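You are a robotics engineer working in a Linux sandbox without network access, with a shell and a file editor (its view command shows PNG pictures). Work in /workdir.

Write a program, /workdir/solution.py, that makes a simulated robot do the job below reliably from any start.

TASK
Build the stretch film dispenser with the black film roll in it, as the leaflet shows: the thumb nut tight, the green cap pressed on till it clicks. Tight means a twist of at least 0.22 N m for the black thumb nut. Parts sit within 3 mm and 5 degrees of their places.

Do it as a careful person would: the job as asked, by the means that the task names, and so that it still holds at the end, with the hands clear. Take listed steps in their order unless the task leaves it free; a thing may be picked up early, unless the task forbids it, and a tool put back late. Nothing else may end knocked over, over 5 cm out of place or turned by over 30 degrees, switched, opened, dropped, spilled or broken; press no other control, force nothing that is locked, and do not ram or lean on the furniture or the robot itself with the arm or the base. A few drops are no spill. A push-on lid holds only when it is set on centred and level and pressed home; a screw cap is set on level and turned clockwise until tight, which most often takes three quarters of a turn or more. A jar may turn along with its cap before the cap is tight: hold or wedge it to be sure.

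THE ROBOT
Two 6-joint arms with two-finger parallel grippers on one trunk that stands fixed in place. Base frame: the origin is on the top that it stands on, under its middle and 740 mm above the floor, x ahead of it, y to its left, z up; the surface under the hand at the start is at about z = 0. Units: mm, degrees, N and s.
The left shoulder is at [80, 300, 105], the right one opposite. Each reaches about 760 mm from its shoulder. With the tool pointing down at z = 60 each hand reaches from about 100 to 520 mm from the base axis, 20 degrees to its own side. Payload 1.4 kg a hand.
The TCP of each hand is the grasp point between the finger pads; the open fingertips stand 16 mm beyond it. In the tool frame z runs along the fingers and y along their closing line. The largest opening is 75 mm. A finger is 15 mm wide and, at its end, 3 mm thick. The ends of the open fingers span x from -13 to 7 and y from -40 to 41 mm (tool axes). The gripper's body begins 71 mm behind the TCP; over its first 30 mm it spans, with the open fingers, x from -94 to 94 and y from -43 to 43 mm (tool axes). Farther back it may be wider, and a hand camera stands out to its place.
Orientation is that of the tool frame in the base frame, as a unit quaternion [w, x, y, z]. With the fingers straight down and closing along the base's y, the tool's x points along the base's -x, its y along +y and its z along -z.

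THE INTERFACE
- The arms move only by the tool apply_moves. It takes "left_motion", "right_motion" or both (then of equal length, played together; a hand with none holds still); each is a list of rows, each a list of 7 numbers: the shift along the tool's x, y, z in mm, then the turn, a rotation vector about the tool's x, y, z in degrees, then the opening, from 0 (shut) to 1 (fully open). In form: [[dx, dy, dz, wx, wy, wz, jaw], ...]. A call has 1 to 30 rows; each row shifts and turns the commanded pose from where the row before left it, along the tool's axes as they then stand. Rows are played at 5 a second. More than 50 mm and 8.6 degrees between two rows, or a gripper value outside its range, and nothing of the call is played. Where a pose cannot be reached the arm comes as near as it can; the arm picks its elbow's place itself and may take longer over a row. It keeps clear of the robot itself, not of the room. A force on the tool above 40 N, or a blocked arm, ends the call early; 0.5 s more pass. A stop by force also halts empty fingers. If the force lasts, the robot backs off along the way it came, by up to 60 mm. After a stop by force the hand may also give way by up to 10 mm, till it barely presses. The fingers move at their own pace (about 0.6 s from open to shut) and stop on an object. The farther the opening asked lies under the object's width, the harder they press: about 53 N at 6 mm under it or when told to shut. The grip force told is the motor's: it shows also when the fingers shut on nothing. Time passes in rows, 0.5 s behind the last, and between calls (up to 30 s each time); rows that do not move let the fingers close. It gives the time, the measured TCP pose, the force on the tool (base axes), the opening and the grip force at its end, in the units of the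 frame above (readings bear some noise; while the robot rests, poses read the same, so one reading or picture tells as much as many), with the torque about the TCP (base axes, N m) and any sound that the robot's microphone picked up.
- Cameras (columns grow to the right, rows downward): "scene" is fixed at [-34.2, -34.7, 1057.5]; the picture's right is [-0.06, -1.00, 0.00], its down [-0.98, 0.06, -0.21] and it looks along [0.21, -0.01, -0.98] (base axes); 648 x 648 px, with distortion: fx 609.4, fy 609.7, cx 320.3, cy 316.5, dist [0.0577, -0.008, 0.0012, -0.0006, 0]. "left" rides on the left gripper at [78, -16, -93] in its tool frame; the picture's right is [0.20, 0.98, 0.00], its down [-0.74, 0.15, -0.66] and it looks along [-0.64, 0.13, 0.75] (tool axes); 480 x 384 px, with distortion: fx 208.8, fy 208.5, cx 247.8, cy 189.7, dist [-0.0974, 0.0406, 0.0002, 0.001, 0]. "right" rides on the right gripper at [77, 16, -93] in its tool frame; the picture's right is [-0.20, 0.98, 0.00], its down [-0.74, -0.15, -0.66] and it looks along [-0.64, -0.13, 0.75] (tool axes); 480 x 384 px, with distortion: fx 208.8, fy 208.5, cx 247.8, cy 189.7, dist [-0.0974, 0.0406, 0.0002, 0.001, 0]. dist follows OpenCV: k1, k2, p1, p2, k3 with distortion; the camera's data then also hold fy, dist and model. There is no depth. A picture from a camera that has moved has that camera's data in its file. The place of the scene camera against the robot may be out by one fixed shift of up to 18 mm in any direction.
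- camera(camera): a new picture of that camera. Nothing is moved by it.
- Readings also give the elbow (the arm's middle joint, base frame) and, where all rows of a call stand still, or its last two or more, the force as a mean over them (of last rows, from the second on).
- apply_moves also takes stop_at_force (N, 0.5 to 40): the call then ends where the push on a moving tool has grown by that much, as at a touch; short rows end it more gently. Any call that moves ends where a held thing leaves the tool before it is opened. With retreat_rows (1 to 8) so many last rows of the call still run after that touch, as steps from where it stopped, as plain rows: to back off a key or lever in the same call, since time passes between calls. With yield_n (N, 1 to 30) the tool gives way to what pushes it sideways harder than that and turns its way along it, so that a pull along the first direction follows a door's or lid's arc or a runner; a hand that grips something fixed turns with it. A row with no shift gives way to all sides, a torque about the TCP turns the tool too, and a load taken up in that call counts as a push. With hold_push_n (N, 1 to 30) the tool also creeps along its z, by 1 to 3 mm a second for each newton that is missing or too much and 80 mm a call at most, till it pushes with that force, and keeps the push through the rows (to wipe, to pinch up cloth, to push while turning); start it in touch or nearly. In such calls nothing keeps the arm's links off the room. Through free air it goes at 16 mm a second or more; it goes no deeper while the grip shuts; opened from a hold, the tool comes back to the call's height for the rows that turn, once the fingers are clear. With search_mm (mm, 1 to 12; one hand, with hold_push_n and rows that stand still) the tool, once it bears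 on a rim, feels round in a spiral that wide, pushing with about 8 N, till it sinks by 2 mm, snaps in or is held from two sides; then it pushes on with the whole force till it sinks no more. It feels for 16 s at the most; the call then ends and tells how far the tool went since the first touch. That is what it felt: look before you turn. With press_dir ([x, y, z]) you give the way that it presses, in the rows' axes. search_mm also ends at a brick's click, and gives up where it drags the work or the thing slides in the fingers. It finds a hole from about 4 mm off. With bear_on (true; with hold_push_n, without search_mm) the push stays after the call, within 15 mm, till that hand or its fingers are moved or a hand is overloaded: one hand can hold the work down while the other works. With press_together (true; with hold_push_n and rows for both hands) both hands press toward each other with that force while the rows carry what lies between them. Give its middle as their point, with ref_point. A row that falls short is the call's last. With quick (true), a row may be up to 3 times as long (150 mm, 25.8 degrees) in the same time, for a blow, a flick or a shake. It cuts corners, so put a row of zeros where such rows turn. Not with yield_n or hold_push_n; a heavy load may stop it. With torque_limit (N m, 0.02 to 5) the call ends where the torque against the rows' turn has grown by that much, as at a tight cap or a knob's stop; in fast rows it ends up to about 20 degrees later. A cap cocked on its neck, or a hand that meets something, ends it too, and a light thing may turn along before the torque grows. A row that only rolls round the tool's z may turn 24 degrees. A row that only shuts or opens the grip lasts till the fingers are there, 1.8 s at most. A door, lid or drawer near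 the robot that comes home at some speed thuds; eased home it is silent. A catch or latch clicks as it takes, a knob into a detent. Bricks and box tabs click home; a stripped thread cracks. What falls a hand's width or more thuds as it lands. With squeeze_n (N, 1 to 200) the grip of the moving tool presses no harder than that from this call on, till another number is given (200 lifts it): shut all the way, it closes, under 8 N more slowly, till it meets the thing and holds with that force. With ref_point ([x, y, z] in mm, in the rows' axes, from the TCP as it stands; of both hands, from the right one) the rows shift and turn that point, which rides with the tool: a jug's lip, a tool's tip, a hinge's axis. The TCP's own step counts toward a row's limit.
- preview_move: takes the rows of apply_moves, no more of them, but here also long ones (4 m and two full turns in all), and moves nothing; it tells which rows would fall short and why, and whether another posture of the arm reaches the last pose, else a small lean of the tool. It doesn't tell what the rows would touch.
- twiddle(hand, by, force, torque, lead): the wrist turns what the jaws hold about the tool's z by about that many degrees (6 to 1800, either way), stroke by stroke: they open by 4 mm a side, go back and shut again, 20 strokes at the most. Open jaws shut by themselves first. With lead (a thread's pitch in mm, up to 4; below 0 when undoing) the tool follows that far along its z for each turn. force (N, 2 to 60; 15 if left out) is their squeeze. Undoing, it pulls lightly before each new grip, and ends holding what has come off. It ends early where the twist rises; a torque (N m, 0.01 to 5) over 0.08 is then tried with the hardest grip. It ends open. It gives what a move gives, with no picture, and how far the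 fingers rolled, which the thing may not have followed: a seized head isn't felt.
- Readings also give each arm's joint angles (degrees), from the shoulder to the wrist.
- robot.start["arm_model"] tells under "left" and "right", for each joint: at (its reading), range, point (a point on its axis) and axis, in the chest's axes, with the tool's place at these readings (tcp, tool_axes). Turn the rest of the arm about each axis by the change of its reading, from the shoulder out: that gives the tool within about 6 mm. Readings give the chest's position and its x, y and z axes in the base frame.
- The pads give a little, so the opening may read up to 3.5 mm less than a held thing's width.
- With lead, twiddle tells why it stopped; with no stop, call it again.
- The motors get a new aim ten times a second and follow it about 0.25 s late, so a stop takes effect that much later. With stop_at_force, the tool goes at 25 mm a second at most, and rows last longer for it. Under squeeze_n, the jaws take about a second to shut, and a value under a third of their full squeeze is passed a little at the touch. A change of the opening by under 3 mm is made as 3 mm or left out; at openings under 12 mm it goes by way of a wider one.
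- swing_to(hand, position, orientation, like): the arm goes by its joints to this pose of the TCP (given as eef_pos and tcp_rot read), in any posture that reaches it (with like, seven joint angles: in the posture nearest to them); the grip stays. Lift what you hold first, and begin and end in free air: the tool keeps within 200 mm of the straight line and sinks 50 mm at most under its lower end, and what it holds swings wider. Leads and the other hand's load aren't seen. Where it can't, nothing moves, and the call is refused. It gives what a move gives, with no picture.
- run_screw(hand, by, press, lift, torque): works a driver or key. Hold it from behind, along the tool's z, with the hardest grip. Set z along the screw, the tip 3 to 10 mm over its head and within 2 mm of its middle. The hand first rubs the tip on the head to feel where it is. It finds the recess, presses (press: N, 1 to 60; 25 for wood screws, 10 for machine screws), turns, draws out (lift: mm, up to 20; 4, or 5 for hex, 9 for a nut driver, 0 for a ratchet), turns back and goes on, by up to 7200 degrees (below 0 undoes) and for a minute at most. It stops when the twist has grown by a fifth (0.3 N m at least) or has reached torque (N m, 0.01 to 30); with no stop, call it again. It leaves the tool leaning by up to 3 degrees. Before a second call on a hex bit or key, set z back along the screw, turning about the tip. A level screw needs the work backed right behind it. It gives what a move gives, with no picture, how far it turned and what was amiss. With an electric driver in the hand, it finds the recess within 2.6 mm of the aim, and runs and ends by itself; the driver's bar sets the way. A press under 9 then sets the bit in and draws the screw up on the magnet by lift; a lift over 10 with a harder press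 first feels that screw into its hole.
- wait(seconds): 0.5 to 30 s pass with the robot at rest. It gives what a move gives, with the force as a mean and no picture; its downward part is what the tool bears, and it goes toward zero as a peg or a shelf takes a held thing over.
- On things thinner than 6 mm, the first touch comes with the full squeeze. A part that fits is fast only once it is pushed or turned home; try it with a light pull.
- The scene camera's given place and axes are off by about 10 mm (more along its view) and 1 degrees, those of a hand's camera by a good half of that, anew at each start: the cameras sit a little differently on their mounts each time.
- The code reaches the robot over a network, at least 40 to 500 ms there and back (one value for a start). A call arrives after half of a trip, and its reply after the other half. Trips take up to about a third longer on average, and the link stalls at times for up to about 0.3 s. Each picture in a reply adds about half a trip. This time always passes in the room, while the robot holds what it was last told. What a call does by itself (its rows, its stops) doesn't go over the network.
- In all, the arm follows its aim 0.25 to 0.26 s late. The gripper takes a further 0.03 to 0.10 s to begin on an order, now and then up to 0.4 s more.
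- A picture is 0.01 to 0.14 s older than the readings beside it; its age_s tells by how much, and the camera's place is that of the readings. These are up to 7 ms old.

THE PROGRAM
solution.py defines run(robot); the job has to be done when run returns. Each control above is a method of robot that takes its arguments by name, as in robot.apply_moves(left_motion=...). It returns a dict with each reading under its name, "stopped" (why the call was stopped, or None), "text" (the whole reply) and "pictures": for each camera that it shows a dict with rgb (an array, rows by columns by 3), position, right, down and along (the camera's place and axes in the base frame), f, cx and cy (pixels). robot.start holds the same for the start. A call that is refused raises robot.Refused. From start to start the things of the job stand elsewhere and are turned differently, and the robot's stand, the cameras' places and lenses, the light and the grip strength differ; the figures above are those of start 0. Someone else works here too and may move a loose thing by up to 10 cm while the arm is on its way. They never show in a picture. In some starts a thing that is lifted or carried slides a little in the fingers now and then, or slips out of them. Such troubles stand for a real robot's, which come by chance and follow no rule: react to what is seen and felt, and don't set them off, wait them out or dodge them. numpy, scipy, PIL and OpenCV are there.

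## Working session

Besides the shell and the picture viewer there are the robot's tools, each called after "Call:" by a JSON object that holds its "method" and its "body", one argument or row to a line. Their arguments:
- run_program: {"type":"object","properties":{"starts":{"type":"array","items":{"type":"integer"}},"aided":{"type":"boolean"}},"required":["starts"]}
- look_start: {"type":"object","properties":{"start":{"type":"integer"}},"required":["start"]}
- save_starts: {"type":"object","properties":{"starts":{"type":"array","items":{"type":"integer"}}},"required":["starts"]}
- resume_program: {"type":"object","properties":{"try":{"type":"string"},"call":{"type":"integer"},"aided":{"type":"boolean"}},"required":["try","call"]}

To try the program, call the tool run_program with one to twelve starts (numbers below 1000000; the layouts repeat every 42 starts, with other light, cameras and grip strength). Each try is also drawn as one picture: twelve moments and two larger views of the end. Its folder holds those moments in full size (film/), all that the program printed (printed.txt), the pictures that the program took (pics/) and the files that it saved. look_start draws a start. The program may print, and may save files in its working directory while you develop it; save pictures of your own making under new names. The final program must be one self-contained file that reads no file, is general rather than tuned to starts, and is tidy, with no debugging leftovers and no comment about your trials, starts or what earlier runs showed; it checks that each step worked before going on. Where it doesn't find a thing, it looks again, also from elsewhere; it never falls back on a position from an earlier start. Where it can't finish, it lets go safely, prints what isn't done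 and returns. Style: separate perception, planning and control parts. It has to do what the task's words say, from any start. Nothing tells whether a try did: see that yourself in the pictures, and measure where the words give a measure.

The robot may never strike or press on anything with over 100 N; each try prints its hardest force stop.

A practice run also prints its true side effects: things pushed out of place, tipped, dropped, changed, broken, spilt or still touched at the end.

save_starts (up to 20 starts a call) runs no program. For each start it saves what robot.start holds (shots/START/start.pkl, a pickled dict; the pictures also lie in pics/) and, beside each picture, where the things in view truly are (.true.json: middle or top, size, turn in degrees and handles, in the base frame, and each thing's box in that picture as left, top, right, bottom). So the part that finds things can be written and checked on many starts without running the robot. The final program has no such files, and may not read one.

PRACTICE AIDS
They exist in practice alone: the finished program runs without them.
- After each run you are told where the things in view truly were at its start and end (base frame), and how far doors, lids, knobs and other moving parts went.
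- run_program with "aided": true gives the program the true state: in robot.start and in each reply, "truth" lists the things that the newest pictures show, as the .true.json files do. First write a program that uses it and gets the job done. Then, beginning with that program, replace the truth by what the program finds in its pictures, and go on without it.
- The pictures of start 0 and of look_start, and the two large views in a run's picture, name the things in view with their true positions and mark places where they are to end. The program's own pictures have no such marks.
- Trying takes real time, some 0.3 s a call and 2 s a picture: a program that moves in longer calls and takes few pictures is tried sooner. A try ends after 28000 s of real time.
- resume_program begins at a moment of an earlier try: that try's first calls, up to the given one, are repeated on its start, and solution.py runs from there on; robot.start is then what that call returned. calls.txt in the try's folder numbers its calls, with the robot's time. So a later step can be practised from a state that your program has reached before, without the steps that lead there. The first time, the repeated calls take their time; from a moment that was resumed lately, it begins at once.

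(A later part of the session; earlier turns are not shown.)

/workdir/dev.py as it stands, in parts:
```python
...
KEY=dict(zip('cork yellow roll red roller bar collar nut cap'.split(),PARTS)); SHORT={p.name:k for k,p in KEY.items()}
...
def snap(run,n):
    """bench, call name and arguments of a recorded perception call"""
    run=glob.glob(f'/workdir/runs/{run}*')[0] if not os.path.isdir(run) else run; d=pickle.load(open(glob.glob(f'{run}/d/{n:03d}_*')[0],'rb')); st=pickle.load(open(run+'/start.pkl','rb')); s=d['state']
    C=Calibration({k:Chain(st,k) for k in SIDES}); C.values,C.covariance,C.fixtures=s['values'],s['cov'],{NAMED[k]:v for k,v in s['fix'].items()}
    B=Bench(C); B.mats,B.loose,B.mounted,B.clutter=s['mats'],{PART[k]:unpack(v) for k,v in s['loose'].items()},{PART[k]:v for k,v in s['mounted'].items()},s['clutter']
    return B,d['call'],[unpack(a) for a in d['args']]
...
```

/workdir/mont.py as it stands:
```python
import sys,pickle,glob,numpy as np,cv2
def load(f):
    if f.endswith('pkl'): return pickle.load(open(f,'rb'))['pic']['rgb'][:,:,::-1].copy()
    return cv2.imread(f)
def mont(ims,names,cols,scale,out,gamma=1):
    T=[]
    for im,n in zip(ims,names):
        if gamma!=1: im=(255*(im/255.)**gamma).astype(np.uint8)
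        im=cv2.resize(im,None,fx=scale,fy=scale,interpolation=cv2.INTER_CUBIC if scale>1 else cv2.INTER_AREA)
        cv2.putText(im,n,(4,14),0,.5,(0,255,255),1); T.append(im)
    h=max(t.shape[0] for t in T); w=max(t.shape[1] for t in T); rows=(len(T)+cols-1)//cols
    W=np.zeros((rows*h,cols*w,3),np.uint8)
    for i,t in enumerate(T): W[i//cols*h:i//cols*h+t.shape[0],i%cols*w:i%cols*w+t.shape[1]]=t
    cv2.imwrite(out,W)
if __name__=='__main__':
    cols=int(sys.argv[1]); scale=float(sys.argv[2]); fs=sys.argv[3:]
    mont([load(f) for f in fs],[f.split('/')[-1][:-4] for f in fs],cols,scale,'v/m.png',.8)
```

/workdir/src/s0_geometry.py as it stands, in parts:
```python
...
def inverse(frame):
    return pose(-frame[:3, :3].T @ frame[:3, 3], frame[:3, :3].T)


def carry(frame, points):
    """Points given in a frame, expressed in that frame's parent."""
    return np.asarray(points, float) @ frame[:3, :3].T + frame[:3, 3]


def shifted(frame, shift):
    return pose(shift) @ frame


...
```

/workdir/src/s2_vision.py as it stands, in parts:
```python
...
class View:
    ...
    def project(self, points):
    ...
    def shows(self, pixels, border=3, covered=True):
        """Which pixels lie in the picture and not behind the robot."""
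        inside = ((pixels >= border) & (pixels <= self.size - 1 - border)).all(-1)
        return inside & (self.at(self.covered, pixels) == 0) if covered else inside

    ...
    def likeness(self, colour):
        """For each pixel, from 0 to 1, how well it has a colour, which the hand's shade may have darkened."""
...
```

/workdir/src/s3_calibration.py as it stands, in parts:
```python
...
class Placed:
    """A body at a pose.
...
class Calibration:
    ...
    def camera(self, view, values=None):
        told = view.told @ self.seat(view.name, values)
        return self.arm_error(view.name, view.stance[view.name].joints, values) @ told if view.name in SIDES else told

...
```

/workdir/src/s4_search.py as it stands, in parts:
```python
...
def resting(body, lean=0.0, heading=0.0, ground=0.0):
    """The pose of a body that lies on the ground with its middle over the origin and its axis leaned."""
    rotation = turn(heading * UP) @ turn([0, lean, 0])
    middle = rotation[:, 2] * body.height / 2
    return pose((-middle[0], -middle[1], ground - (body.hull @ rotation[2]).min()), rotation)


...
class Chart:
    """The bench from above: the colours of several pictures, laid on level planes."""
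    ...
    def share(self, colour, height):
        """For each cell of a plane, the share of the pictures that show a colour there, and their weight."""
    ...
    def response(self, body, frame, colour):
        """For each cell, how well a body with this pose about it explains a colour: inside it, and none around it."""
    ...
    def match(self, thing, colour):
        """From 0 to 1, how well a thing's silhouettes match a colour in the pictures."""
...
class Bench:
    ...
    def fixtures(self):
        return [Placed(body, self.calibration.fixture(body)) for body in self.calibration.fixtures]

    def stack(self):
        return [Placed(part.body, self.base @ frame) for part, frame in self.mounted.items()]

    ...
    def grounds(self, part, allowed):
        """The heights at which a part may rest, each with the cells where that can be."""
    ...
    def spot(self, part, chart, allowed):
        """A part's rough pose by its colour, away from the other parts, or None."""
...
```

```bash
cd /workdir && export OMP_NUM_THREADS=1 OPENBLAS_NUM_THREADS=1; ./lg 041_start14 | grep -E "find_parts|SETBACK|====" ; ls runs/041_start14 runs/041_start14/d | head -30; cat src/s2*.py
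```

```text
 27 43 #1 find_parts roll[177. 84.]59 roller[381. -255.]76 red[417. 186.]91 yellow[273. 171.]89 nut[201. -303.]84 cork[78. 135.]87 bar[336. -201.]77 collar[432. 48.]43 10.0s
 78 133 attempt =========== cork True 38s
 125 193 attempt =========== yellow True 9s
 187 269 attempt =========== roll True 10s
 238 337 attempt =========== red True 7s
 297 406 attempt =========== roller True 4s
 354 470 attempt =========== bar True 5s
 400 531 attempt =========== collar True 9s
 603 917 attempt =========== nut True 33s
 604 922 plan_fetch SETBACK the green end cap is not to be seen
 604 922 reach_for SETBACK the green end cap is not to be seen
 604 922 take SETBACK the green end cap is not to be seen
 639 983 #91 find_parts 2.1s
 639 983 plan_fetch SETBACK the green end cap is not to be seen
 639 983 reach_for SETBACK the green end cap is not to be seen
 639 983 take SETBACK the green end cap is not to be seen
 662 1025 #93 find_parts 2.1s
 662 1025 plan_fetch SETBACK the green end cap is not to be seen
 662 1025 reach_for SETBACK the green end cap is not to be seen
 662 1025 take SETBACK the green end cap is not to be seen
 662 1025 attempt =========== cap False 17s
runs/041_start14:
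calls.txt
d
film
film.png
log.txt
pics
printed.txt
solution.py
start.pkl

runs/041_start14/d:
000_find_fixtures.pkl
001_find_parts.pkl
002_examine.pkl
003_examine.pkl
004_examine.pkl
005_follow_base.pkl
006_measure.pkl
007_measure.pkl
008_measure.pkl
009_measure.pkl
010_examine.pkl
011_examine.pkl
012_examine.pkl
013_follow_base.pkl
014_measure.pkl
015_measure.pkl
016_measure.pkl
017_measure.pkl
from s1_models import *  # BUILD: drop

# ======================================================================================
# Perception: pictures and the fitting of bodies to them
# ======================================================================================


# What is read of one arm: the tool's pose, the joint angles and the opening.
Stance = namedtuple("Stance", "frame joints gap")


def grown(mask, border):
    return cv2.dilate(mask, cv2.getStructuringElement(cv2.MORPH_ELLIPSE, (2 * border + 1,) * 2))


class View:
    """One picture, its lens, and the camera's pose as told. Points are in the camera's frame."""

    def __init__(self, name, picture, stance):
        self.name, self.stance = name, stance
        self.rgb = np.asarray(picture["rgb"], np.float32)
        self.size = np.array(self.rgb.shape[1::-1])
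        self.focal = np.array([picture["f"], picture.get("fy", picture["f"])], float)
        self.centre = np.array([picture["cx"], picture["cy"]], float)
        self.distortion = np.array(picture.get("dist", np.zeros(5)), float)
        axes = np.column_stack([picture["right"], picture["down"], picture["along"]])
        self.told = pose(picture["position"], Rotation.from_matrix(axes).as_matrix())
        self.covered = np.zeros(self.rgb.shape[:2], np.uint8)
        self.mat, self.shade, self.painted = None, 0.0, {}

    @property
    def open_handed(self):
        return self.name in self.stance and self.stance[self.name].gap > 70

    def project(self, points):
        depth = np.maximum(points[..., 2], 1e-3)
        x, y = np.clip(points[..., 0] / depth, -2, 2), np.clip(points[..., 1] / depth, -2, 2)
        k1, k2, p1, p2, k3 = self.distortion
        r2 = x * x + y * y
        gain = 1 + r2 * (k1 + r2 * (k2 + r2 * k3))
        bent = np.stack([x * gain + 2 * p1 * x * y + p2 * (r2 + 2 * x * x),
                         y * gain + 2 * p2 * x * y + p1 * (r2 + 2 * y * y)], axis=-1)
        return bent * self.focal + self.centre

    def shows(self, pixels, border=3, covered=True):
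        """Which pixels lie in the picture and not behind the robot."""
        inside = ((pixels >= border) & (pixels <= self.size - 1 - border)).all(-1)
        return inside & (self.at(self.covered, pixels) == 0) if covered else inside

    def at(self, image, pixels):
        index = np.clip(np.rint(pixels), 0, self.size - 1).astype(int)
        return image[index[..., 1], index[..., 0]]

    def silhouette(self, hulls=(), spheres=(), border=0):
        """A mask of convex hulls of points and of spheres, grown by some pixels."""
        mask = np.zeros_like(self.covered)
        for hull in hulls:
            points = np.linspace(hull[:, None], hull[None], 4).reshape(-1, 3)
            points = points[points[:, 2] > 5]
            if len(points):
                cv2.fillConvexPoly(mask, cv2.convexHull(np.rint(self.project(points)).astype(np.int32)), 1)
        for *centre, radius in spheres:
            if centre[2] > radius + 50:
                pixel = self.project(np.array(centre)).astype(int).tolist()
                cv2.circle(mask, pixel, int(radius / centre[2] * self.focal[0]), 1, -1)
        return grown(mask, border)

    @cached_property
    def tones(self):
        red, green, blue = np.moveaxis(np.log(cv2.GaussianBlur(self.rgb, (0, 0), 0.7) + 8), -1, 0)
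        return np.dstack([red - green, blue - green, green])

    def likeness(self, colour):
        """For each pixel, from 0 to 1, how well it has a colour, which the hand's shade may have darkened."""
        if colour not in self.painted:
            tones, softness = self.tones - self.mat, np.float32([0.06, 0.06, 0.2])
            windows = np.float32(np.subtract(colour, ((0, 0), (0, 0), (self.shade, 0))))
            inside = [np.minimum(tones - window[:, 0], window[:, 1] - tones) / softness for window in windows]
            self.painted[colour] = np.clip(np.min(inside, axis=-1).max(0) + 0.5, 0, 1)
        return self.painted[colour]

    def sketch(self):
        """A copy that shows nothing but where the colours of the board and of the base are."""
        sketch = copy(self)
        sketch.rgb = 40 + 120 * np.dstack([self.likeness(TAN), 0 * self.covered, self.likeness(BLUE)])
        return sketch

    def outline(self, frame, edges):
        """Pixels of a body's edge samples and their normals toward the inside."""
        points = carry(frame, edges.points)
        pixels = self.project(points)
        along = unit(self.project(points + 0.1 * edges.along @ frame[:3, :3].T) - pixels)
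        normals = along[..., ::-1] * (1, -1)
        inward = self.project(points + 0.1 * edges.inward @ frame[:3, :3].T) - pixels
        return pixels, normals * np.where((inward * normals).sum(-1) < 0, -1, 1)[..., None]

    def strengths(self, pixels, normals, tints, reach):
        """Offsets along the normals, and how much of an edge of the wanted tint lies at each."""
        offsets = np.arange(-reach - 1, reach + 1.01, 0.5)
        total = 0
        for aside in (-1.5, -0.5, 0.5, 1.5):
            places = (pixels + aside * normals[:, ::-1] * (1, -1))[:, None] + offsets[:, None] * normals[:, None]
            places = places.astype(np.float32)
            total = total + cv2.remap(self.rgb, places[..., 0], places[..., 1], cv2.INTER_CUBIC,
                                      borderMode=cv2.BORDER_REPLICATE) / 4
        slope = (total[:, 4:] - total[:, :-4] + total[:, 3:-1] - total[:, 1:-3]) / 3
        slope /= 2 * np.sqrt(np.maximum(total.mean(1, keepdims=True), 0) + 10)
        tinted = np.maximum((slope * tints[:, None]).sum(2), 0)
        return offsets[2:-2], np.where(tints.any(1)[:, None], tinted, np.linalg.norm(slope, axis=2))

    def agreement(self, pixels, normals, edges, shifts):
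        """How well edge samples meet the picture's edges when they are all shifted alike, for many shifts."""
        smooth = cv2.GaussianBlur(np.sqrt(self.rgb + 10), (0, 0), 1.3)
        slopes = np.stack([cv2.Sobel(smooth, -1, 1, 0), cv2.Sobel(smooth, -1, 0, 1)], axis=-1) / 8
        total = np.zeros(shifts.shape[:-1])
        for pixel, normal, tint, weight in zip(pixels, normals, edges.tint, edges.weight):
            across = self.at(slopes, pixel + shifts) @ normal
            total += weight * np.clip(across @ tint if tint.any() else np.linalg.norm(across, axis=-1), -0.2, 0.6)
        return total

    def nearest_edges(self, pixels, normals, tints, spread):
        """For each sample, the offset and the strength of the likeliest edge within about spread pixels."""
        offsets, strength = self.strengths(pixels, normals, tints, int(2 * spread + 2))
        left, middle, right = strength[:, :-2], strength[:, 1:-1], strength[:, 2:]
        peaks = middle * ((middle >= left) & (middle >= right))
        best = (np.sqrt(peaks) * np.exp(-0.5 * (offsets[1:-1] / (1.8 * spread)) ** 2)).argmax(1)
        left, middle, right, peak = (a[np.arange(len(best)), best] for a in (left, middle, right, peaks))
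        refined = np.clip(0.25 * (right - left) / np.maximum(2 * middle - left - right, 1e-6), -0.5, 0.5)
        return offsets[1:-1][best] + refined, peak


# The fitted values, their covariance and how well they explain the picture;
# per body, the number of samples that met an edge, and of all its visible samples.
Fit = namedtuple("Fit", "values covariance merit met count")


class Scene:
    """Bodies to be laid on the edges of one picture.

    place(values) gives the poses of the bodies, then of the blockers, in the camera's frame.
    mean and covariance are what is known of the values beforehand.
    """

    SAMPLE_PIXELS = 5.0
    EDGE_NOISE = 0.55
    FAINT_EDGE = 0.45

    def __init__(self, view, bodies, blockers, place, mean, covariance):
        self.view, self.bodies, self.blockers, self.place = view, bodies, blockers, place
        self.mean, self.covariance = mean, covariance
        self.prior = np.linalg.inv(covariance)

    def visible(self, frames, number):
        """The edge samples of one body that nothing hides, and their pixels and normals."""
        view, body, frame = self.view, self.bodies[number], frames[number]
        eye = inverse(frame)[:3, 3]
        edges = body.edges(eye, self.SAMPLE_PIXELS * np.linalg.norm(eye) / view.focal[0])
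        pixels, normals = view.outline(frame, edges)
        points = carry(frame, edges.points)
        keep = view.shows(pixels, covered=not isinstance(body, Fingers)) & (points[:, 2] > 20)
        for other, (blocker, place) in enumerate(zip(self.bodies + self.blockers, frames)):
            if other != number:
                local = inverse(place)
                margin = 1.5 * np.linalg.norm(local[:3, 3]) / view.focal[0]
                keep &= ~blocker.hides(local[:3, 3], carry(local, points), margin)
        return Edges(*(column[keep] for column in edges)), pixels[keep], normals[keep]

    def samples(self, values):
        """All visible samples: their edges, pixels, normals and bodies, and how their pixels follow the values."""
        frames = self.place(values)
        edges, pixels, normals = zip(*(self.visible(frames, number) for number in range(len(self.bodies))))
        owner = np.concatenate([np.full(len(own), number) for number, own in enumerate(pixels)])
        pixels = np.concatenate(pixels)
        moved = np.array([np.concatenate([carry(frame, own.points) for frame, own in zip(self.place(nudged), edges)])
                          for nudged in values + 0.01 * np.eye(len(values))])
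        slopes = 100 * (self.view.project(moved) - pixels).transpose(1, 2, 0)
        return joined(edges), pixels, np.concatenate(normals), owner, slopes

    def refine(self, values, spreads=(2.5, 1.5, 1.0, 0.8)):
        """Moves the values till the samples lie on the nearest edges."""
        information, merit, met, count = self.prior, 0.0, np.zeros(len(self.bodies)), np.zeros(len(self.bodies))
        for spread in spreads:
            edges, pixels, normals, owner, slopes = self.samples(values)
            if len(pixels) == 0:
                break
            offsets, strength = self.view.nearest_edges(pixels, normals, edges.tint, spread)
            jacobian = (slopes * normals[:, :, None]).sum(1)
            trust = edges.weight * np.minimum(strength / self.FAINT_EDGE, 1) ** 2
            step, pull = np.zeros(len(values)), self.prior @ (self.mean - values)
            for scale in (2.0, 1.2, 0.8, 0.6, 0.5):
                weight = trust / (1 + ((offsets - jacobian @ step) / (scale * spread)) ** 2) / self.EDGE_NOISE ** 2
                information = self.prior + jacobian.T @ (jacobian * weight[:, None])
                step = np.linalg.solve(information, jacobian.T @ (weight * offsets) + pull)
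            values = values + step
            misses = np.abs(offsets - jacobian @ step)
            met = np.bincount(owner, edges.weight * (misses < 0.8) * (strength > self.FAINT_EDGE / 2), len(self.bodies))
            count = np.bincount(owner, edges.weight, len(self.bodies))
            surprise = (values - self.mean) @ self.prior @ (values - self.mean)
            merit = (trust * np.exp(-2 * misses ** 2) - 0.3 * edges.weight).sum() - 0.3 * surprise
        return Fit(values, np.linalg.inv(information), merit, met, count)

    def search(self, leading, spreads=(4.0, 2.5, 1.5, 1.0, 0.8), tries=3):
        """Slides the outline of the leading bodies, or of all, over the picture and refines from the best places."""
        edges, pixels, normals, owner, slopes = self.samples(self.mean)
        slid = owner < (leading or len(self.bodies))
        edges, pixels, normals, slopes = Edges(*(column[slid] for column in edges)), pixels[slid], normals[slid], slopes[slid]
        if len(pixels) < 6:
            return self.refine(self.mean)
        middle = slopes.mean(0)
        doubt = middle @ self.covariance @ middle.T
        reach = np.clip(3 * np.sqrt(np.diag(doubt)), 3, 70).astype(int)
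        shifts = np.mgrid[-reach[0]:reach[0] + 1:1.5, -reach[1]:reach[1] + 1:1.5].transpose(1, 2, 0)
        agreement = self.view.agreement(pixels, normals, edges, shifts)
        peaks = np.argwhere(agreement == ndimage.maximum_filter(agreement, 5))
        peaks = sorted(map(tuple, peaks), key=lambda peak: -agreement[peak])[:tries]
        starts = [self.mean + self.covariance @ middle.T @ np.linalg.solve(doubt, shifts[peak]) for peak in peaks]
        return max((self.refine(start, spreads) for start in starts), key=lambda fit: fit.merit)
```

```bash
cd /workdir && export OMP_NUM_THREADS=1 OPENBLAS_NUM_THREADS=1; sed -n 1,60p src/s1*.py; cat > d1.py <<'E'
from dev import *
B,call,a=snap(sys.argv[1],int(sys.argv[2])); views=a[0]
P=np.array(eval(sys.argv[3]),float)
ims=[];names=[]
for v in views:
    cam=B.calibration.camera(v); px=v.project(carry(inverse(cam),P))
    if not v.shows(px[None],covered=False)[0]: continue
    c=px.astype(int); im=np.pad(v.rgb,((30,30),(30,30),(0,0)))[c[1]:c[1]+60,c[0]:c[0]+60]
    lk=np.pad(v.likeness(KEY[sys.argv[4]].colour),30)[c[1]:c[1]+60,c[0]:c[0]+60]
    t=(v.tones-v.mat); print(v.name,c,np.linalg.norm(cam[:3,3]-P).round(),t[c[1]-1:c[1]+2,c[0]-1:c[0]+2].reshape(-1,3).mean(0),lk.sum())
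    ims.append(cv2.resize(np.hstack([im[:,:,::-1],np.dstack([lk*255]*3)]).astype(np.uint8),None,fx=4,fy=4,interpolation=cv2.INTER_NEAREST)); names.append(v.name)
mont(ims,names,3,1,'v/m.png')
E
python3 d1.py 041_start14 91 "(394,-203,17)" cap
```

```text
from s0_geometry import *  # BUILD: drop

# ======================================================================================
# Knowledge: the shapes of the kit and of the hand
# ======================================================================================

# Samples on the edges of a body: place, direction, a direction toward the body's inside, the way in
# which the colour changes on going inside (zeros: any way), and how much each sample counts.
Edges = namedtuple("Edges", "points along inward tint weight")

ANY = (0.0, 0.0, 0.0)
DARKER = (-0.58, -0.58, -0.58)
REDDER = (1.0, 0.0, 0.0)
BLUER = (0.0, 0.0, 1.0)


def edges_of(points, along, inward, tint=ANY, weight=1.0):
    points = np.asarray(points, float)
    spread = [np.broadcast_to(np.asarray(v, float), points.shape) for v in (along, inward, tint)]
    return Edges(points, *spread, np.broadcast_to(np.asarray(weight, float), len(points)))


def joined(groups):
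    return Edges(*(np.concatenate(column) for column in zip(*groups)))


def line_edges(a, b, step, inward, tint=ANY, weight=1.0):
    a, b = np.asarray(a, float), np.asarray(b, float)
    count = max(1, round(np.linalg.norm(b - a) / step))
    return edges_of(a + np.outer((np.arange(count) + 0.5) / count, b - a), unit(b - a), inward, tint, weight)


@dataclass(frozen=True)
class Round:
    """An upright cylinder. top, side and foot weigh its upper rim, its outline and its lower rim."""

    radius: float
    low: float
    high: float
    centre: tuple = (0.0, 0.0)
    top: float = 1.0
    side: float = 1.0
    foot: float = 1.0
    tint: tuple = ANY

    def hull(self):
        rim = np.add(polygon(self.radius, 16), self.centre)
        return np.concatenate([np.c_[rim, np.full(len(rim), height)] for height in (self.low, self.high)])

    def distance(self, points):
        radial = np.hypot(points[..., 0] - self.centre[0], points[..., 1] - self.centre[1]) - self.radius
        return upright_distance(radial, points[..., 2], self.low, self.high)

    def span(self, eye, rays, grow):
        """Where the lines eye + s * rays enter and leave the solid, grown by some mm."""
        return common_span([ball_span(eye[:2] - self.centre, rays[:, :2], self.radius + grow),
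                            slab_span(eye[2], rays[:, 2], self.low - grow, self.high + grow)])

    def edges(self, eye, step):
        offset = eye[:2] - self.centre
left [260 175] 517.0 [ 0.39 -0.23  0.07] 19.382145
left [340 132] 565.0 [ 0.14  0.04 -0.49] 0.0
left [185 153] 537.0 [ 0.23 -0.25 -0.12] 15.635077
left [118 275] 738.0 [ 0.25  0.14 -0.89] 0.0
right [293  14] 307.0 [ 0.39 -0.2  -0.08] 195.69296
right [252 149] 381.0 [ 0.26 -0.3   0.2 ] 62.8899
right [120  73] 365.0 [-0.31 -0.44  0.13] 168.97717
right [309 178] 423.0 [ 0.33 -0.14 -0.06] 23.505558
scene [435 206] 1486.0 [ 0.05 -0.35  0.09] 83.56941
```

View /workdir/v/m.png

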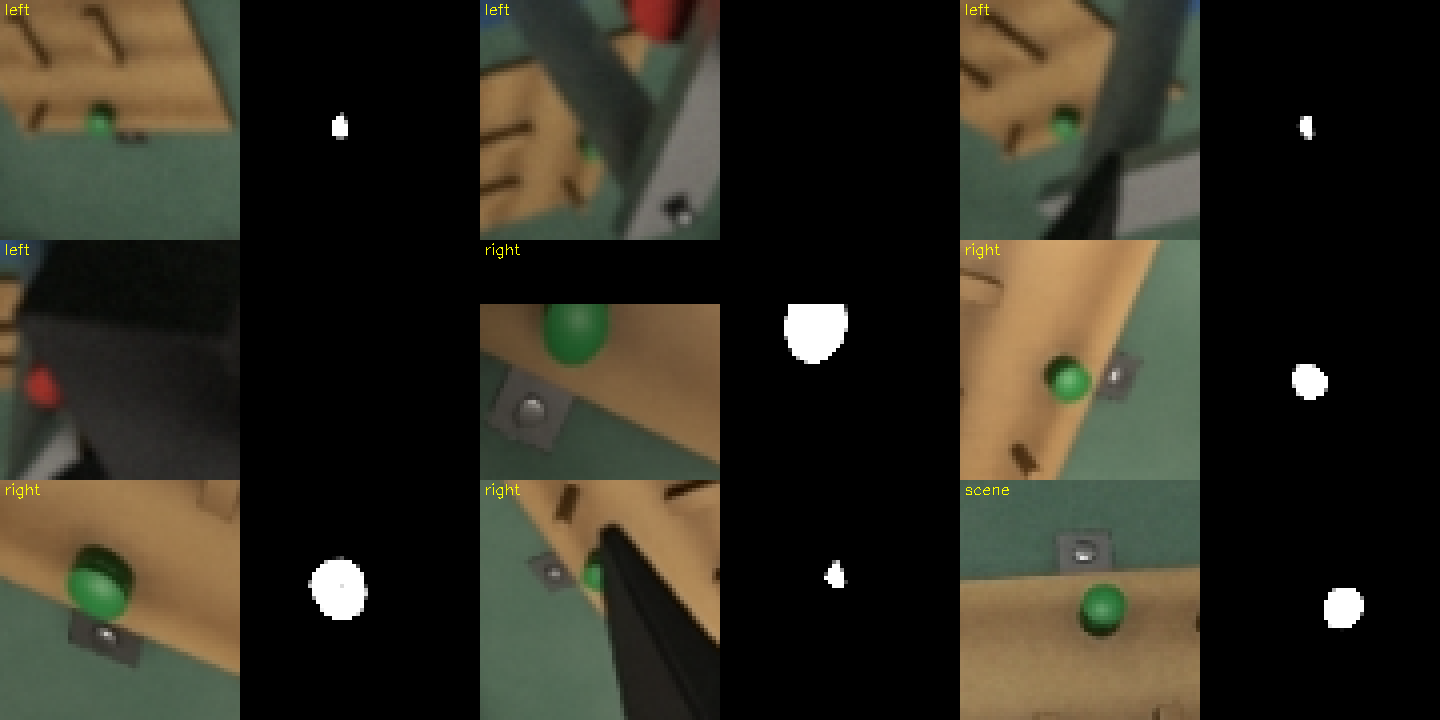

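```bash
cd /workdir && export OMP_NUM_THREADS=1 OPENBLAS_NUM_THREADS=1; cat > d2.py <<'E'
from dev import *
B,call,a=snap(sys.argv[1],int(sys.argv[2])); views=a[0]; part=KEY[sys.argv[3]]
ch=Chart(B.calibration,views,B.stack())
print([ (t.body.name,t.middle) for t in B.fixtures()])
for h in (6,9,12,15,18,21,24,30):
    s,w=ch.share(part.colour,h); s2=cv2.blur(np.float32(s),(5,5)); i=np.unravel_index(s2.argmax(),s.shape); print(h,Chart.CELLS[i],s2.max(),s.max(),w[i],B.in_reach[i])
for hgt,cells in B.grounds(part,B.in_reach):
    r=ch.response(part.body,resting(part.body,0,0,hgt),part.colour); i=np.unravel_index(r.argmax(),r.shape); print('ground',hgt,Chart.CELLS[i],r.max(),cells[i],(r*cells).max(), ch.match(Placed(part.body,shifted(resting(part.body,0,0,hgt),(*Chart.CELLS[i],0))),part.colour))
print(B.spot(part,ch,B.in_reach))
E
python3 d2.py 041_start14 91 cap;python3 d2.py 041_start14 1 cap; grep -n "BOARD" src/s1*.py src/s3*.py
```

```text
[('wooden board', array([ 325.77, -206.99,    3.55])), ('dispenser base', array([306.02,  10.16,  97.25]))]
6 [ 396. -213.] 0.7536227 0.9218336 4.7961636 True
9 [ 393. -213.] 0.7646253 0.9211812 4.851846 True
12 [ 393. -213.] 0.80337465 0.9253126 4.8714523 True
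15 [ 390. -213.] 0.78224 0.94825834 5.057198 True
18 [ 390. -213.] 0.7757518 0.98492324 5.0554376 True
21 [ 390. -210.] 0.7683692 0.99595 4.980895 True
24 [ 387. -210.] 0.7729633 0.99597555 5.1821156 True
30 [ 384. -210.] 0.71075475 0.9380945 5.439187 True
ground 0 [ 393. -213.] 0.74598306 False 0.14984304 0.20822220735596175
ground 8.0 [ 390. -213.] 0.7678808 True 0.7678808 0.12048839916879983
ground 18.0 [ 387. -210.] 0.73268 False 2.3239702e-17 0.10771193345464108
None
[('wooden board', array([ 323.41, -207.08,    3.55])), ('dispenser base', array([303.25,  10.03,  97.25]))]
6 [ 393. -213.] 0.7249705 0.91356534 6.7660575 True
9 [ 393. -213.] 0.7820397 0.95094913 6.80174 True
12 [ 390. -213.] 0.8023536 0.97235435 6.891163 True
15 [ 390. -213.] 0.82099646 0.97195554 6.9190693 True
18 [ 387. -210.] 0.77363694 0.96693414 7.022071 True
21 [ 387. -210.] 0.75583106 0.950379 7.050671 True
24 [ 384. -210.] 0.7103117 0.87379265 7.1402626 True
30 [ 381. -210.] 0.57196987 0.75653416 7.259955 True
ground 0 [ 393. -213.] 0.77255976 False 0.15098904 0.11681490846708281
ground 8.0 [ 387. -210.] 0.76732534 True 0.76732534 0.09994075542230815
ground 18.0 [ 384. -210.] 0.61759114 False 9.917339e-18 0.16426770662584728
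None
src/s1_models.py:236:BOARD = Body("wooden board", (Prism(rectangle(85.3, 75.3), 0, 7.1, tint=REDDER),))
src/s1_models.py:237:BASE_TOP, BOARD_TOP = 18.0, 8.0
src/s3_calibration.py:82:             "scene": [14, 14, 18, 0.9, 0.9, 0.9], BASE.name: [15, 15, 4], BOARD.name: [15, 15, 4]}
```

```bash
cd /workdir && export OMP_NUM_THREADS=1 OPENBLAS_NUM_THREADS=1; sed -n 175,300p src/s1*.py; grep -n "def hulls" -A8 src/s3*.py
```

```text
    half = np.sqrt(np.maximum(b * b - a * (start @ start - radius ** 2), 0))
    return (-b - half) / a, (half - b) / a


def common_span(spans):
    return np.max([enter for enter, _ in spans], axis=0), np.min([leave for _, leave in spans], axis=0)


@dataclass(frozen=True)
class Body:
    """A rigid thing: solids, and marks (flat rims, such as the mouths of holes) that only show."""

    name: str
    solids: tuple
    marks: tuple = ()

    @property
    def height(self):
        return max(solid.high for solid in self.solids)

    @cached_property
    def hull(self):
        return np.concatenate([solid.hull() for solid in self.solids])

    @cached_property
    def leans(self):
        """The leans of the axis at which a round body can rest on the ground."""
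        profile = np.float32(np.c_[np.hypot(*self.hull[:, :2].T), self.hull[:, 2]].round(1))
        outward, upward = np.diff(cv2.convexHull(np.r_[profile, profile * np.float32((-1, 1))])[:, 0], axis=0).T
        leans = np.degrees(np.arctan2(np.abs(upward), outward))[np.hypot(outward, upward) > 6.5]
        return np.unique(np.r_[0, 180, leans.round()])

    def distance(self, points):
        return np.min([solid.distance(points) for solid in self.solids], axis=0)

    def hides(self, eye, points, grow):
        """Which points lie behind this body as seen from the eye, all in the body's frame."""
        hidden = np.zeros(len(points), bool)
        for solid in self.solids:
            enter, leave = solid.span(eye, points - eye, grow)
            hidden |= (enter < leave) & (enter < 1) & (leave > 0)
        return hidden

    def edges(self, eye, step):
        found = joined([item.edges(eye, step) for item in self.solids + self.marks])
        keep = (found.weight > 0) & ~self.hides(eye, found.points, -0.15)
        return Edges(*(column[keep] for column in found))


def mouth(radius, height, centre=(0.0, 0.0), tint=DARKER, weight=1.0):
    return Round(radius, height, height, centre, top=weight, side=0, foot=0, tint=tint)


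# The base's own y runs from the post to the spindle.
SPINDLE, POST = (0.0, 43.0), (0.0, -43.0)
SPINDLE_TOP, POST_TOP = 196.0, 180.0
BASE = Body("dispenser base", (
    Prism(rectangle(54.5, 95), 0, 16.7, tint=BLUER, bevel=1.7),
    Round(3.85, 18, SPINDLE_TOP - 1.5, SPINDLE, top=0.5, foot=0.5),
    Round(3.85, 37, POST_TOP - 1.5, POST, top=0.5, foot=0),
    Round(8.6, 18, 37, POST, top=0.5, side=0.5, foot=0.5)))
BOARD = Body("wooden board", (Prism(rectangle(85.3, 75.3), 0, 7.1, tint=REDDER),))
BASE_TOP, BOARD_TOP = 18.0, 8.0


class Fingers:
    """The two fingers at one opening, in the tool's frame."""

    OUTER = np.array([(6.45, 3.23, 14), (6.45, 7.5, -10), (6.55, 18.9, -38), (6.7, 22.1, -46)])
    INNER = np.array([(-7.4, 0.25, 14), (-16.7, 0.26, 4), (-28.8, 1.0, -10), (-56.5, 2.9, -40)])
    TIP = np.array([(6.9, 0.7, 16), (6.9, 1.7, 16)])
    HULLS = (np.array([(6.5, 0, 16), (6.5, 3, 16), (-5.5, 0, 16), (-5.5, 3, 16), (6.5, 0, -10), (6.5, 7.5, -10),
                       (-29, 1, -10), (-29, 7.5, -10)]),
             np.array([(6.5, 0, -10), (6.5, 7.5, -10), (-29, 1, -10), (-29, 7.5, -10), (6.5, 1, -64), (6.5, 33, -64),
                       (-78, 3, -64), (-78, 24, -64)]))

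    def __init__(self, gap):
        self.gap = gap

    def placed(self, points, side):
        return (points + (0, self.gap / 2, 0)) * (1, side, 1)

    def hides(self, eye, points, grow):
        return np.zeros(len(points), bool)

    def edges(self, eye, step):
        groups = []
        for side in (1, -1):
            outlines = [(self.OUTER, (0, -side, 0)), (self.TIP, (0, 0, -1))]
            if self.gap / 2 - side * eye[1] > 15:
                outlines.append((self.INNER, (0, side, 0)))
            for outline, inward in outlines:
                corners = self.placed(outline, side)
                groups += [line_edges(a, b, step, inward, DARKER) for a, b in zip(corners, corners[1:])]
        return joined(groups)

    def hulls(self):
        slides = np.array([(x, y, z) for x in (6, -94) for y in (-72, 72) for z in (-63, -110)], float)
        return [self.placed(hull, side) for hull in self.HULLS for side in (1, -1)] + [slides]


@lru_cache(maxsize=None)
def hand_beads(side, gap):
    """Spheres in the tool's frame that fill the fingers, and others that fill the rest of the hand."""
    near = np.array([(5, 1.5, 14.5, 1.5), (3, 3.7, -10, 3.7), (-3, 10, -38, 9.5), (-8, 17, -60, 15)])
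    far = np.array([(-4, 1.5, 14.5, 1.5), (-25, 4, -10, 3.7), (-50, 10, -40, 8), (-70, 14, -58, 11)])
    finger = np.concatenate([beads(*near), beads(*far), beads(*(near + far) / 2)]) + (0, gap / 2, 0, 0)
    half, aside = max(gap / 2 + 25, 36), 15 if side == "right" else -15
    slides = [beads((x, -half, -71, 12), (x, half, -71, 12)) for x in (-6, -32, -58, -84)]
    motor = beads((-44, 0, -100, 33), (-44, 0, -166, 36))
    camera = beads((-16, 0, -122, 14), (70, aside, -115, 14), (87, aside, -103, 24))
    return np.concatenate([finger, finger * (1, -1, 1, 1)]), np.concatenate(slides + [motor, camera])


def link_beads(chain, joints):
    """Spheres in the base frame that fill an arm from its foot to its elbow, and others from there to its hand."""
    _, (_, shoulder, elbow, wrist, hand, _), axes = chain.forward(joints)
    motor = hand - 55 * axes[4]
    return (beads((*chain.foot + 25 * UP, 48), (*shoulder, 46), (*elbow, 46)),
            beads((*elbow, 52), (*wrist, 42), (*motor, 38), (*hand, 38)))


def foot_beads(chain):
    """Spheres that fill an arm's foot and the room that the robot keeps free over its plate."""
    plate = beads((-20, -65, 0, 42), (15, -65, 0, 42), (15, 65, 0, 42), (-20, 65, 0, 42))
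    return np.concatenate([plate, beads((0, 0, 25, 48), (0, 0, 110, 48))]) + (*chain.foot, 0)
67:    def hulls(self, camera, items=None):
68-        """The corners of the body's solids, or of other items of it, in a camera's frame."""
69-        frame = inverse(camera) @ self.frame
70-        return [carry(frame, item.hull()) for item in (self.body.solids if items is None else items)]
71-
72-
73-class Calibration:
74-    """A Kalman filter over the errors of the arms and cameras and over the places of the two fixtures.
75-
```

```bash
cd /workdir && sed -n 300,380p src/s1*.py; sed -n 60,100p src/s1*.py
```

```text
    return np.concatenate([plate, beads((0, 0, 25, 48), (0, 0, 110, 48))]) + (*chain.foot, 0)


MAST = beads((0, 0, 0, 52), (0, 0, 50, 36), (0, 0, 130, 34), (-90, 0, 480, 30), (-200, 0, 900, 30))

GREENER = (-0.7, 0.15, -0.7)
HOLE = 4.5
CORK = Body("cork brake disc", (Round(27, 0, 10, foot=0.5),), (mouth(HOLE, 10),))
YELLOW = Body("yellow core plug", (Round(29, 0, 9, foot=0.5), Round(18, 9, 21, top=0, foot=0.5),
                                   Round(16, 21, 28, side=0, foot=0)), (mouth(HOLE, 28), mouth(HOLE, 0)))
ROLL = Body("black film roll", (Round(28, 2.5, 102.5, foot=0.5), Round(22.3, 0, 105, side=0, foot=0)),
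            (mouth(19, 105), mouth(28, 102.5, weight=0)))
RED = Body("red core plug", (Round(29, 19, 28), Round(18, 7, 19, top=0, foot=0),
                             Round(16, 0, 7, top=0, side=0, foot=0.5), Round(11, 28, 36, foot=0.5)),
           (mouth(HOLE, 36), mouth(HOLE, 0)))
ROLLER = Body("white guide roller", (Round(13, 0, 123, foot=0.5),))
BAR = Body("bridge bar", (Prism(rectangle(62, 14), 0, 10, foot=0.5),), (mouth(5, 10, (43, 0)), mouth(5, 10, (-43, 0))))
COLLAR = Body("brass collar", (Round(10.7, 0, 11.7, foot=0.5),), (mouth(4.9, 11.7),))
NUT = Body("black thumb nut", (Prism(polygon(19.6, 8), 7, 19.7, side=1, foot=1), Round(9.8, 0, 7, top=0, foot=0.5)),
           (mouth(4, 19.7), mouth(4, 0)))
CAP = Body("green end cap", (Round(9, 0, 14, tint=GREENER), Dome(9, 14, 17, tint=GREENER)),
           (mouth(4.3, 0), mouth(9, 9, tint=ANY, weight=0.5)))

# A colour is a set of windows, each with a range for the logarithms of red to green, of blue to green
# and of the brightness, all taken relative to the mat's.
MAT = (((-0.08, 0.08), (-0.08, 0.08), (-0.85, 0.5)),)
BLUE = (((-0.6, 0.15), (0.26, 0.9), (-1.6, 0.8)),)
TAN = (((0.33, 0.65), (-0.4, -0.08), (-0.6, 0.8)),)
LEMON = (((0.28, 0.62), (-3.0, -0.42), (-0.5, 0.9)),)
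BLACK = (((-0.25, 0.4), (-0.3, 0.4), (-4.0, -0.85)),)
SCARLET = (((0.62, 3.0), (-0.16, 0.25), (-3.0, 0.5)),)
WHITE = (((0.14, 0.36), (-0.07, 0.25), (-0.6, 1.6)),)
BRASS = (((0.15, 0.62), (-1.6, -0.32), (-1.5, 1.2)),)
CHARCOAL = BLACK + (((0.1, 0.32), (0.05, 0.27), (-1.0, -0.2)),)
GREEN = (((-1.5, -0.17), (-1.0, -0.11), (-1.4, 0.9)),)


@dataclass(frozen=True)
class Part:
    """One part of the kit.

    seat: where its foot comes to rest on the base. entries: the heights at which it has to go over something.
    width, hold: how wide it is between the fingers, and how high up they take it.
    tilt: the best lean of the hand from its axis. drop: how far it may slide down by itself.
    reversible: both of its ends are alike. oblong: it has to point along the base's y.
    """

    body: Body
    colour: tuple
    seat: tuple
    entries: tuple
    width: float
    hold: float
    tilt: float
    drop: float
    reversible: bool = False
    oblong: bool = False

    @property
    def name(self):
        return self.body.name

    @property
    def angular(self):
        return isinstance(self.body.solids[0], Prism)


PARTS = (
    Part(CORK, TAN, (*SPINDLE, 18), (SPINDLE_TOP,), width=54, hold=5, tilt=34, drop=165, reversible=True),
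    Part(YELLOW, LEMON, (*SPINDLE, 28), (SPINDLE_TOP,), width=58, hold=5, tilt=30, drop=155),
    Part(ROLL, BLACK, (*SPINDLE, 38), (SPINDLE_TOP, 56), width=56, hold=85, tilt=38, drop=8, reversible=True),
    Part(RED, SCARLET, (*SPINDLE, 125), (SPINDLE_TOP,), width=58, hold=24, tilt=32, drop=20),
    Part(ROLLER, WHITE, (*POST, 38), (POST_TOP,), width=26, hold=72, tilt=35, drop=60, reversible=True),
    Part(BAR, WHITE, (0, 0, 161), (SPINDLE_TOP, POST_TOP), width=28, hold=6, tilt=32, drop=8, reversible=True,
         oblong=True),
    Part(COLLAR, BRASS, (*SPINDLE, 171), (SPINDLE_TOP,), width=22, hold=6, tilt=30, drop=12, reversible=True),
    Part(NUT, CHARCOAL, (*SPINDLE, 190), (SPINDLE_TOP,), width=40, hold=13, tilt=28, drop=2),
    Part(CAP, GREEN, (*POST, 172), (POST_TOP,), width=18, hold=9, tilt=25, drop=3),
)
NUT_HOME = 183.0
        offset = eye[:2] - self.centre
        facing = np.arctan2(offset[1], offset[0])
        graze = np.arccos(min(self.radius / (np.linalg.norm(offset) + 1e-9), 1.0))
        count = int(np.clip(2 * np.pi * self.radius / step, 10, 48))
        angles = facing + 2 * np.pi * (np.arange(count) + 0.5) / count
        out = np.c_[np.cos(angles), np.sin(angles), np.zeros(count)]
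        rim = self.radius * out + (*self.centre, 0)
        along = np.cross(UP, out)
        walled = (np.cos(angles - facing) > np.cos(graze)) & (self.high > self.low)
        groups = [edges_of(rim + height * UP, along, -out, np.outer(~(walled & faced), self.tint), weight)
                  for height, faced, weight in ((self.high, eye[2] > self.high, self.top),
                                                (self.low, eye[2] < self.low, self.foot))]
        for angle in (facing - graze, facing + graze):
            out = np.array([np.cos(angle), np.sin(angle), 0.0])
            foot = self.radius * out + (*self.centre, 0)
            groups.append(line_edges(foot + self.low * UP, foot + self.high * UP, step, -out, self.tint, self.side))
        return joined(groups)


class Dome(Round):
    """The top of a ball, on a level circle about the axis."""

    def ball(self):
        rise = self.high - self.low
        radius = (self.radius ** 2 + rise ** 2) / (2 * rise)
        return (self.high - radius) * UP, radius

    def hull(self):
        return np.concatenate([np.c_[polygon(radius, 16), np.full(16, height)]
                               for radius, height in ((self.radius, self.low), (self.radius / 3, self.high))])

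    def span(self, eye, rays, grow):
        centre, radius = self.ball()
        return common_span([ball_span(eye - centre, rays, radius + grow),
                            slab_span(eye[2], rays[:, 2], self.low - grow, self.high + grow)])

    def edges(self, eye, step):
        centre, radius = self.ball()
        sight, near = unit(eye - centre), radius / np.linalg.norm(eye - centre)
        across = unit(np.cross(sight, UP))
        out = np.array(polygon(1, int(2 * np.pi * radius / step) + 1)) @ [across, np.cross(sight, across)]
```

```bash
cd /workdir && cat src/s3*.py
```

```text
from s2_vision import *  # BUILD: drop

# ======================================================================================
# Perception: where the hands, the cameras and the fixtures truly are
# ======================================================================================

SIDES = ("left", "right")


@dataclass(eq=False)
class Placed:
    """A body at a pose.

    Each column of doubt is one standard deviation of that pose, as a twist in the body's own frame.
    support tells, from 0 to 1, how well the pictures bear the pose out.
    """

    body: Body
    frame: np.ndarray
    doubt: np.ndarray = field(default_factory=lambda: np.zeros((6, 0)))
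    support: float = 0.0

    @property
    def position(self):
        return self.frame[:3, 3]

    @property
    def axis(self):
        return self.frame[:3, 2]

    @property
    def middle(self):
        return carry(self.frame, (0, 0, self.body.height / 2))

    @property
    def lean(self):
        return angle_between(self.axis, UP)

    def twists(self, shifts, turns):
        """Columns of doubt for shifts and for turns through the middle, both given as vectors in the base frame."""
        lever, rotation = -self.body.height / 2 * UP, self.frame[:3, :3]
        columns = [np.r_[shift, 0, 0, 0] for shift in shifts @ rotation if shift.any()]
        columns += [np.r_[np.cross(np.radians(angle), lever), angle] for angle in turns @ rotation if angle.any()]
        return np.array(columns).T

    def doubted(self, shifts, turns):
        """The thing with these doubts along the base's axes and about them."""
        return replace(self, doubt=self.twists(np.diag(shifts), np.diag(turns)))

    def seen_from(self, eye):
        """The thing with added doubt in what one picture tells badly: its distance and its lean toward the eye."""
        sight = unit([self.middle - eye])
        return replace(self, doubt=np.c_[self.doubt, self.twists(2 * sight, 2.5 * unit(np.cross(sight, UP)))])

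    def upright(self):
        lowest = carry(self.frame, self.body.hull)[:, 2].min()
        return replace(self, frame=pose((*self.middle[:2], lowest), turn(bearing(self.frame[:, 0]) * UP)))

    def flipped(self):
        return replace(self, frame=self.frame @ twist([0, 0, self.body.height, 180, 0, 0]))

    def aside(self, places):
        """How far places on the bench lie outside the thing's outline."""
        outline = cv2.convexHull(np.float32(np.round(carry(self.frame, self.body.hull)[:, :2], 2)))[:, 0]
        return Prism(outline, -1e6, 1e6).distance(np.insert(np.asarray(places, float)[..., :2], 2, 0, axis=-1))

    def hulls(self, camera, items=None):
        """The corners of the body's solids, or of other items of it, in a camera's frame."""
        frame = inverse(camera) @ self.frame
        return [carry(frame, item.hull()) for item in (self.body.solids if items is None else items)]


class Calibration:
    """A Kalman filter over the errors of the arms and cameras and over the places of the two fixtures.

    An arm's errors are an offset of each joint, the sag of the three pitch joints and a shift of its foot.
    """

    ARM = [1.5, 1.5, 1.5, 2.5, 2.5, 3.0] + [1.5, 0.8, 0.8] + [2.0, 2.0, 3.0]
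    HAND_CAMERA = [4, 4, 7, 0.45, 0.45, 0.45]
    PRIOR = {"left arm": ARM, "right arm": ARM, "left": HAND_CAMERA, "right": HAND_CAMERA,
             "scene": [14, 14, 18, 0.9, 0.9, 0.9], BASE.name: [15, 15, 4], BOARD.name: [15, 15, 4]}
    TREMOR = [0.9, 0.9, 0.9, 0.2, 0.2, 0.2]
    SEAT_TREMOR = [0.15, 0.15, 0.3, 0.05, 0.05, 0.05]
    HAND_MASS_CENTRE = (-44, 0, -110)

    def __init__(self, chains):
        self.chains = chains
        ends = np.cumsum([len(doubts) for doubts in self.PRIOR.values()])
        self.index = {name: np.arange(end - len(doubts), end) for (name, doubts), end in zip(self.PRIOR.items(), ends)}
        self.values = np.zeros(ends[-1])
        self.covariance = np.diag(np.concatenate(list(self.PRIOR.values())) ** 2.0)
        self.fixtures = {}

    def twin(self):
        twin = copy(self)
        twin.values, twin.covariance, twin.fixtures = self.values.copy(), self.covariance.copy(), dict(self.fixtures)
        return twin

    def arm_error(self, side, joints, values=None):
        """The motion that takes the tool from where it is read to where it is."""
        errors = (self.values if values is None else values)[self.index[side + " arm"]]
        read, points, axes = self.chains[side].forward(joints)
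        arms = carry(read, self.HAND_MASS_CENTRE) - points[1:4]
        levers = (arms[:, 0] * axes[1:4, 1] - arms[:, 1] * axes[1:4, 0]) / 300
        sag = np.r_[0, errors[6:9] * levers, 0, 0]
        return shifted(self.chains[side].forward(joints + errors[:6] + sag)[0], errors[9:]) @ inverse(read)

    def tool(self, side, stance):
        return self.arm_error(side, stance[side].joints) @ stance[side].frame

    def seat(self, name, values=None):
        """How a camera sits askew on its mount."""
        return twist((self.values if values is None else values)[self.index[name]])

    def camera(self, view, values=None):
        told = view.told @ self.seat(view.name, values)
        return self.arm_error(view.name, view.stance[view.name].joints, values) @ told if view.name in SIDES else told

    def fixture(self, body, values=None):
        x, y, yaw = (self.values if values is None else values)[self.index[body.name]]
        return self.fixtures[body] @ twist([x, y, 0, 0, 0, yaw])

    def set_fixture(self, body, frame):
        """Starts a fixture's estimate afresh."""
        rows = self.index[body.name]
        self.fixtures[body] = frame
        self.values[rows] = self.covariance[rows] = self.covariance[:, rows] = 0
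        self.loosen(body, self.PRIOR[body.name])

    def loosen(self, body, doubts):
        """Allows for a fixture having been shifted and turned."""
        rows = self.index[body.name]
        self.covariance[rows, rows] += np.square(doubts)

    def cover(self, view, depth=np.inf):
        """Marks where the robot hides things in a picture that lie at some depth."""
        world, hulls, spheres = inverse(self.camera(view)), [], [MAST]
        for side, stance in view.stance.items():
            tool = self.tool(side, view.stance)
            fingers = [carry(world @ tool, hull) for hull in Fingers(stance.gap).hulls()]
            spheres += link_beads(self.chains[side], stance.joints)
            if side != view.name:
                fingers = [hull for hull in fingers if 60 < hull[:, 2].mean() < depth]
                spheres.append(carried_beads(tool, hand_beads(side, round(stance.gap))[1]))
            hulls += fingers
        spheres = carried_beads(world, np.concatenate(spheres) + (0, 0, 0, 6))
        view.covered = view.silhouette(hulls, spheres[spheres[:, 2] < depth + 20], 3 if depth == np.inf else 2)

    def fit(self, view, things=(), blockers=(), fixtures=None, fingers=False, on_base=False):
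        """Sets up the fit of things, fixtures and fingers to one picture. on_base: the things go with the base."""
        fixtures = list(self.fixtures if fixtures is None else fixtures)
        return PictureFit(self, view, list(things), list(blockers), fixtures, fingers, on_base)

    def calibrate(self, views, blockers, needed=None):
        """Learns from pictures of the fixtures, the most telling first. Tells how many show the needed ones."""
        def plain(view):
            return (view.likeness(BLUE) + view.likeness(TAN)).sum() / view.focal[0] ** 2

        pending = sorted(views, key=lambda view: (view.name in SIDES, -plain(view)))
        for least in (0.7, 0.55):
            for view in list(pending):
                self.cover(view)
                fit = self.fit(view, blockers=blockers, fingers=view.open_handed).search_by_colour()
                share, count = fit.support(*(needed or fit.fixtures))
                if share > least and count > 30:
                    self.adopt(fit)
                    pending.remove(view)
        return len(views) - len(pending)

    def adopt(self, fitted):
        """Takes over what a fit tells about the robot and the fixtures."""
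        known, count = fitted.known, len(fitted.known)
        before = self.covariance[np.ix_(known, known)]
        gain = np.linalg.solve(before, self.covariance[known]).T
        self.values += gain @ (fitted.result.values[:count] - self.values[known])
        self.covariance -= gain @ (before - fitted.result.covariance[:count, :count]) @ gain.T


class PictureFit:
    """The fit of one picture. Its unknowns are some of the calibration's, a tremor, and the things' poses."""

    def __init__(self, calibration, view, things, blockers, fixtures, fingers, on_base):
        self.calibration, self.view, self.things, self.fixtures = calibration, view, things, fixtures
        self.blockers = blockers + [Placed(body, calibration.fixture(body))
                                    for body in calibration.fixtures if body not in fixtures]
        self.fingers = [Fingers(view.stance[view.name].gap)] if fingers else []
        self.anchor = calibration.fixture(BASE) if on_base else None
        names = [view.name] + [side + " arm" for side in SIDES if side == view.name] + [body.name for body in fixtures]
        self.known = np.concatenate([calibration.index[name] for name in names])
        ends = len(self.known) + 12 + np.cumsum([0] + [thing.doubt.shape[1] for thing in things])
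        self.own = [np.arange(first, end) for first, end in zip(ends, ends[1:])]
        doubts = np.r_[calibration.TREMOR, calibration.SEAT_TREMOR, np.ones(ends[-1] - ends[0])]
        self.mean = np.r_[calibration.values[self.known], np.zeros(len(doubts))]
        self.covariance = block_diag(calibration.covariance[np.ix_(self.known, self.known)], np.diag(doubts ** 2))
        self.result = None

    def place(self, values):
        """The poses of the things, the fixtures, the fingers and the blockers in the camera's frame."""
        calibration, view = self.calibration, self.view
        state, tremor = calibration.values.copy(), values[len(self.known):]
        state[self.known] = values[:len(self.known)]
        world = carrier = inverse(calibration.camera(view, state) @ twist(tremor[:6]))
        if self.anchor is not None:
            carrier = world @ calibration.fixture(BASE, state) @ inverse(self.anchor)
        seated = view.told @ calibration.seat(view.name, state) @ twist(tremor[6:12])
        return ([carrier @ thing.frame @ twist(thing.doubt @ values[own]) for thing, own in zip(self.things, self.own)]
                + [world @ calibration.fixture(body, state) for body in self.fixtures]
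                + [inverse(seated) @ view.stance[view.name].frame for _ in self.fingers]
                + [carrier @ thing.frame for thing in self.blockers])

    def scene(self, view):
        fitted = [thing.body for thing in self.things] + self.fixtures + self.fingers
        return Scene(view, fitted, [thing.body for thing in self.blockers], self.place, self.mean, self.covariance)

    def search(self, **options):
        self.result = self.scene(self.view).search(len(self.things) or None, **options)
        return self

    def refine(self):
        self.result = self.scene(self.view).refine(self.mean)
        return self

    def search_by_colour(self):
        """Lays the fixtures on their colours first, which works from far off, and then on their edges."""
        rough = self.scene(self.view.sketch()).search(None, spreads=(12.0, 8.0, 5.0, 3.0, 2.0), tries=2)
        self.result = self.scene(self.view).refine(rough.values, (3.0, 2.0, 1.5, 1.0, 0.8))
        return self

    def found(self):
        """The first thing as fitted: set against the base if it goes with that, else against the camera."""
        frames, own, result = self.place(self.result.values), self.own[0], self.result
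        camera = self.calibration.camera(self.view)
        if self.anchor is not None:
            camera = self.calibration.fixture(BASE) @ inverse(frames[len(self.things) + self.fixtures.index(BASE)])
        doubt = self.things[0].doubt @ np.linalg.cholesky(result.covariance[np.ix_(own, own)])
        return Placed(self.things[0].body, camera @ frames[0], doubt, result.met[0] / max(result.count[0], 12))

    def support(self, *fixtures):
        """The share and the number of some fixtures' edge samples that met an edge."""
        rows = [len(self.things) + self.fixtures.index(body) for body in fixtures]
        met = self.result.met[rows].sum()
        return met / max(self.result.count[rows].sum(), 1), met
```

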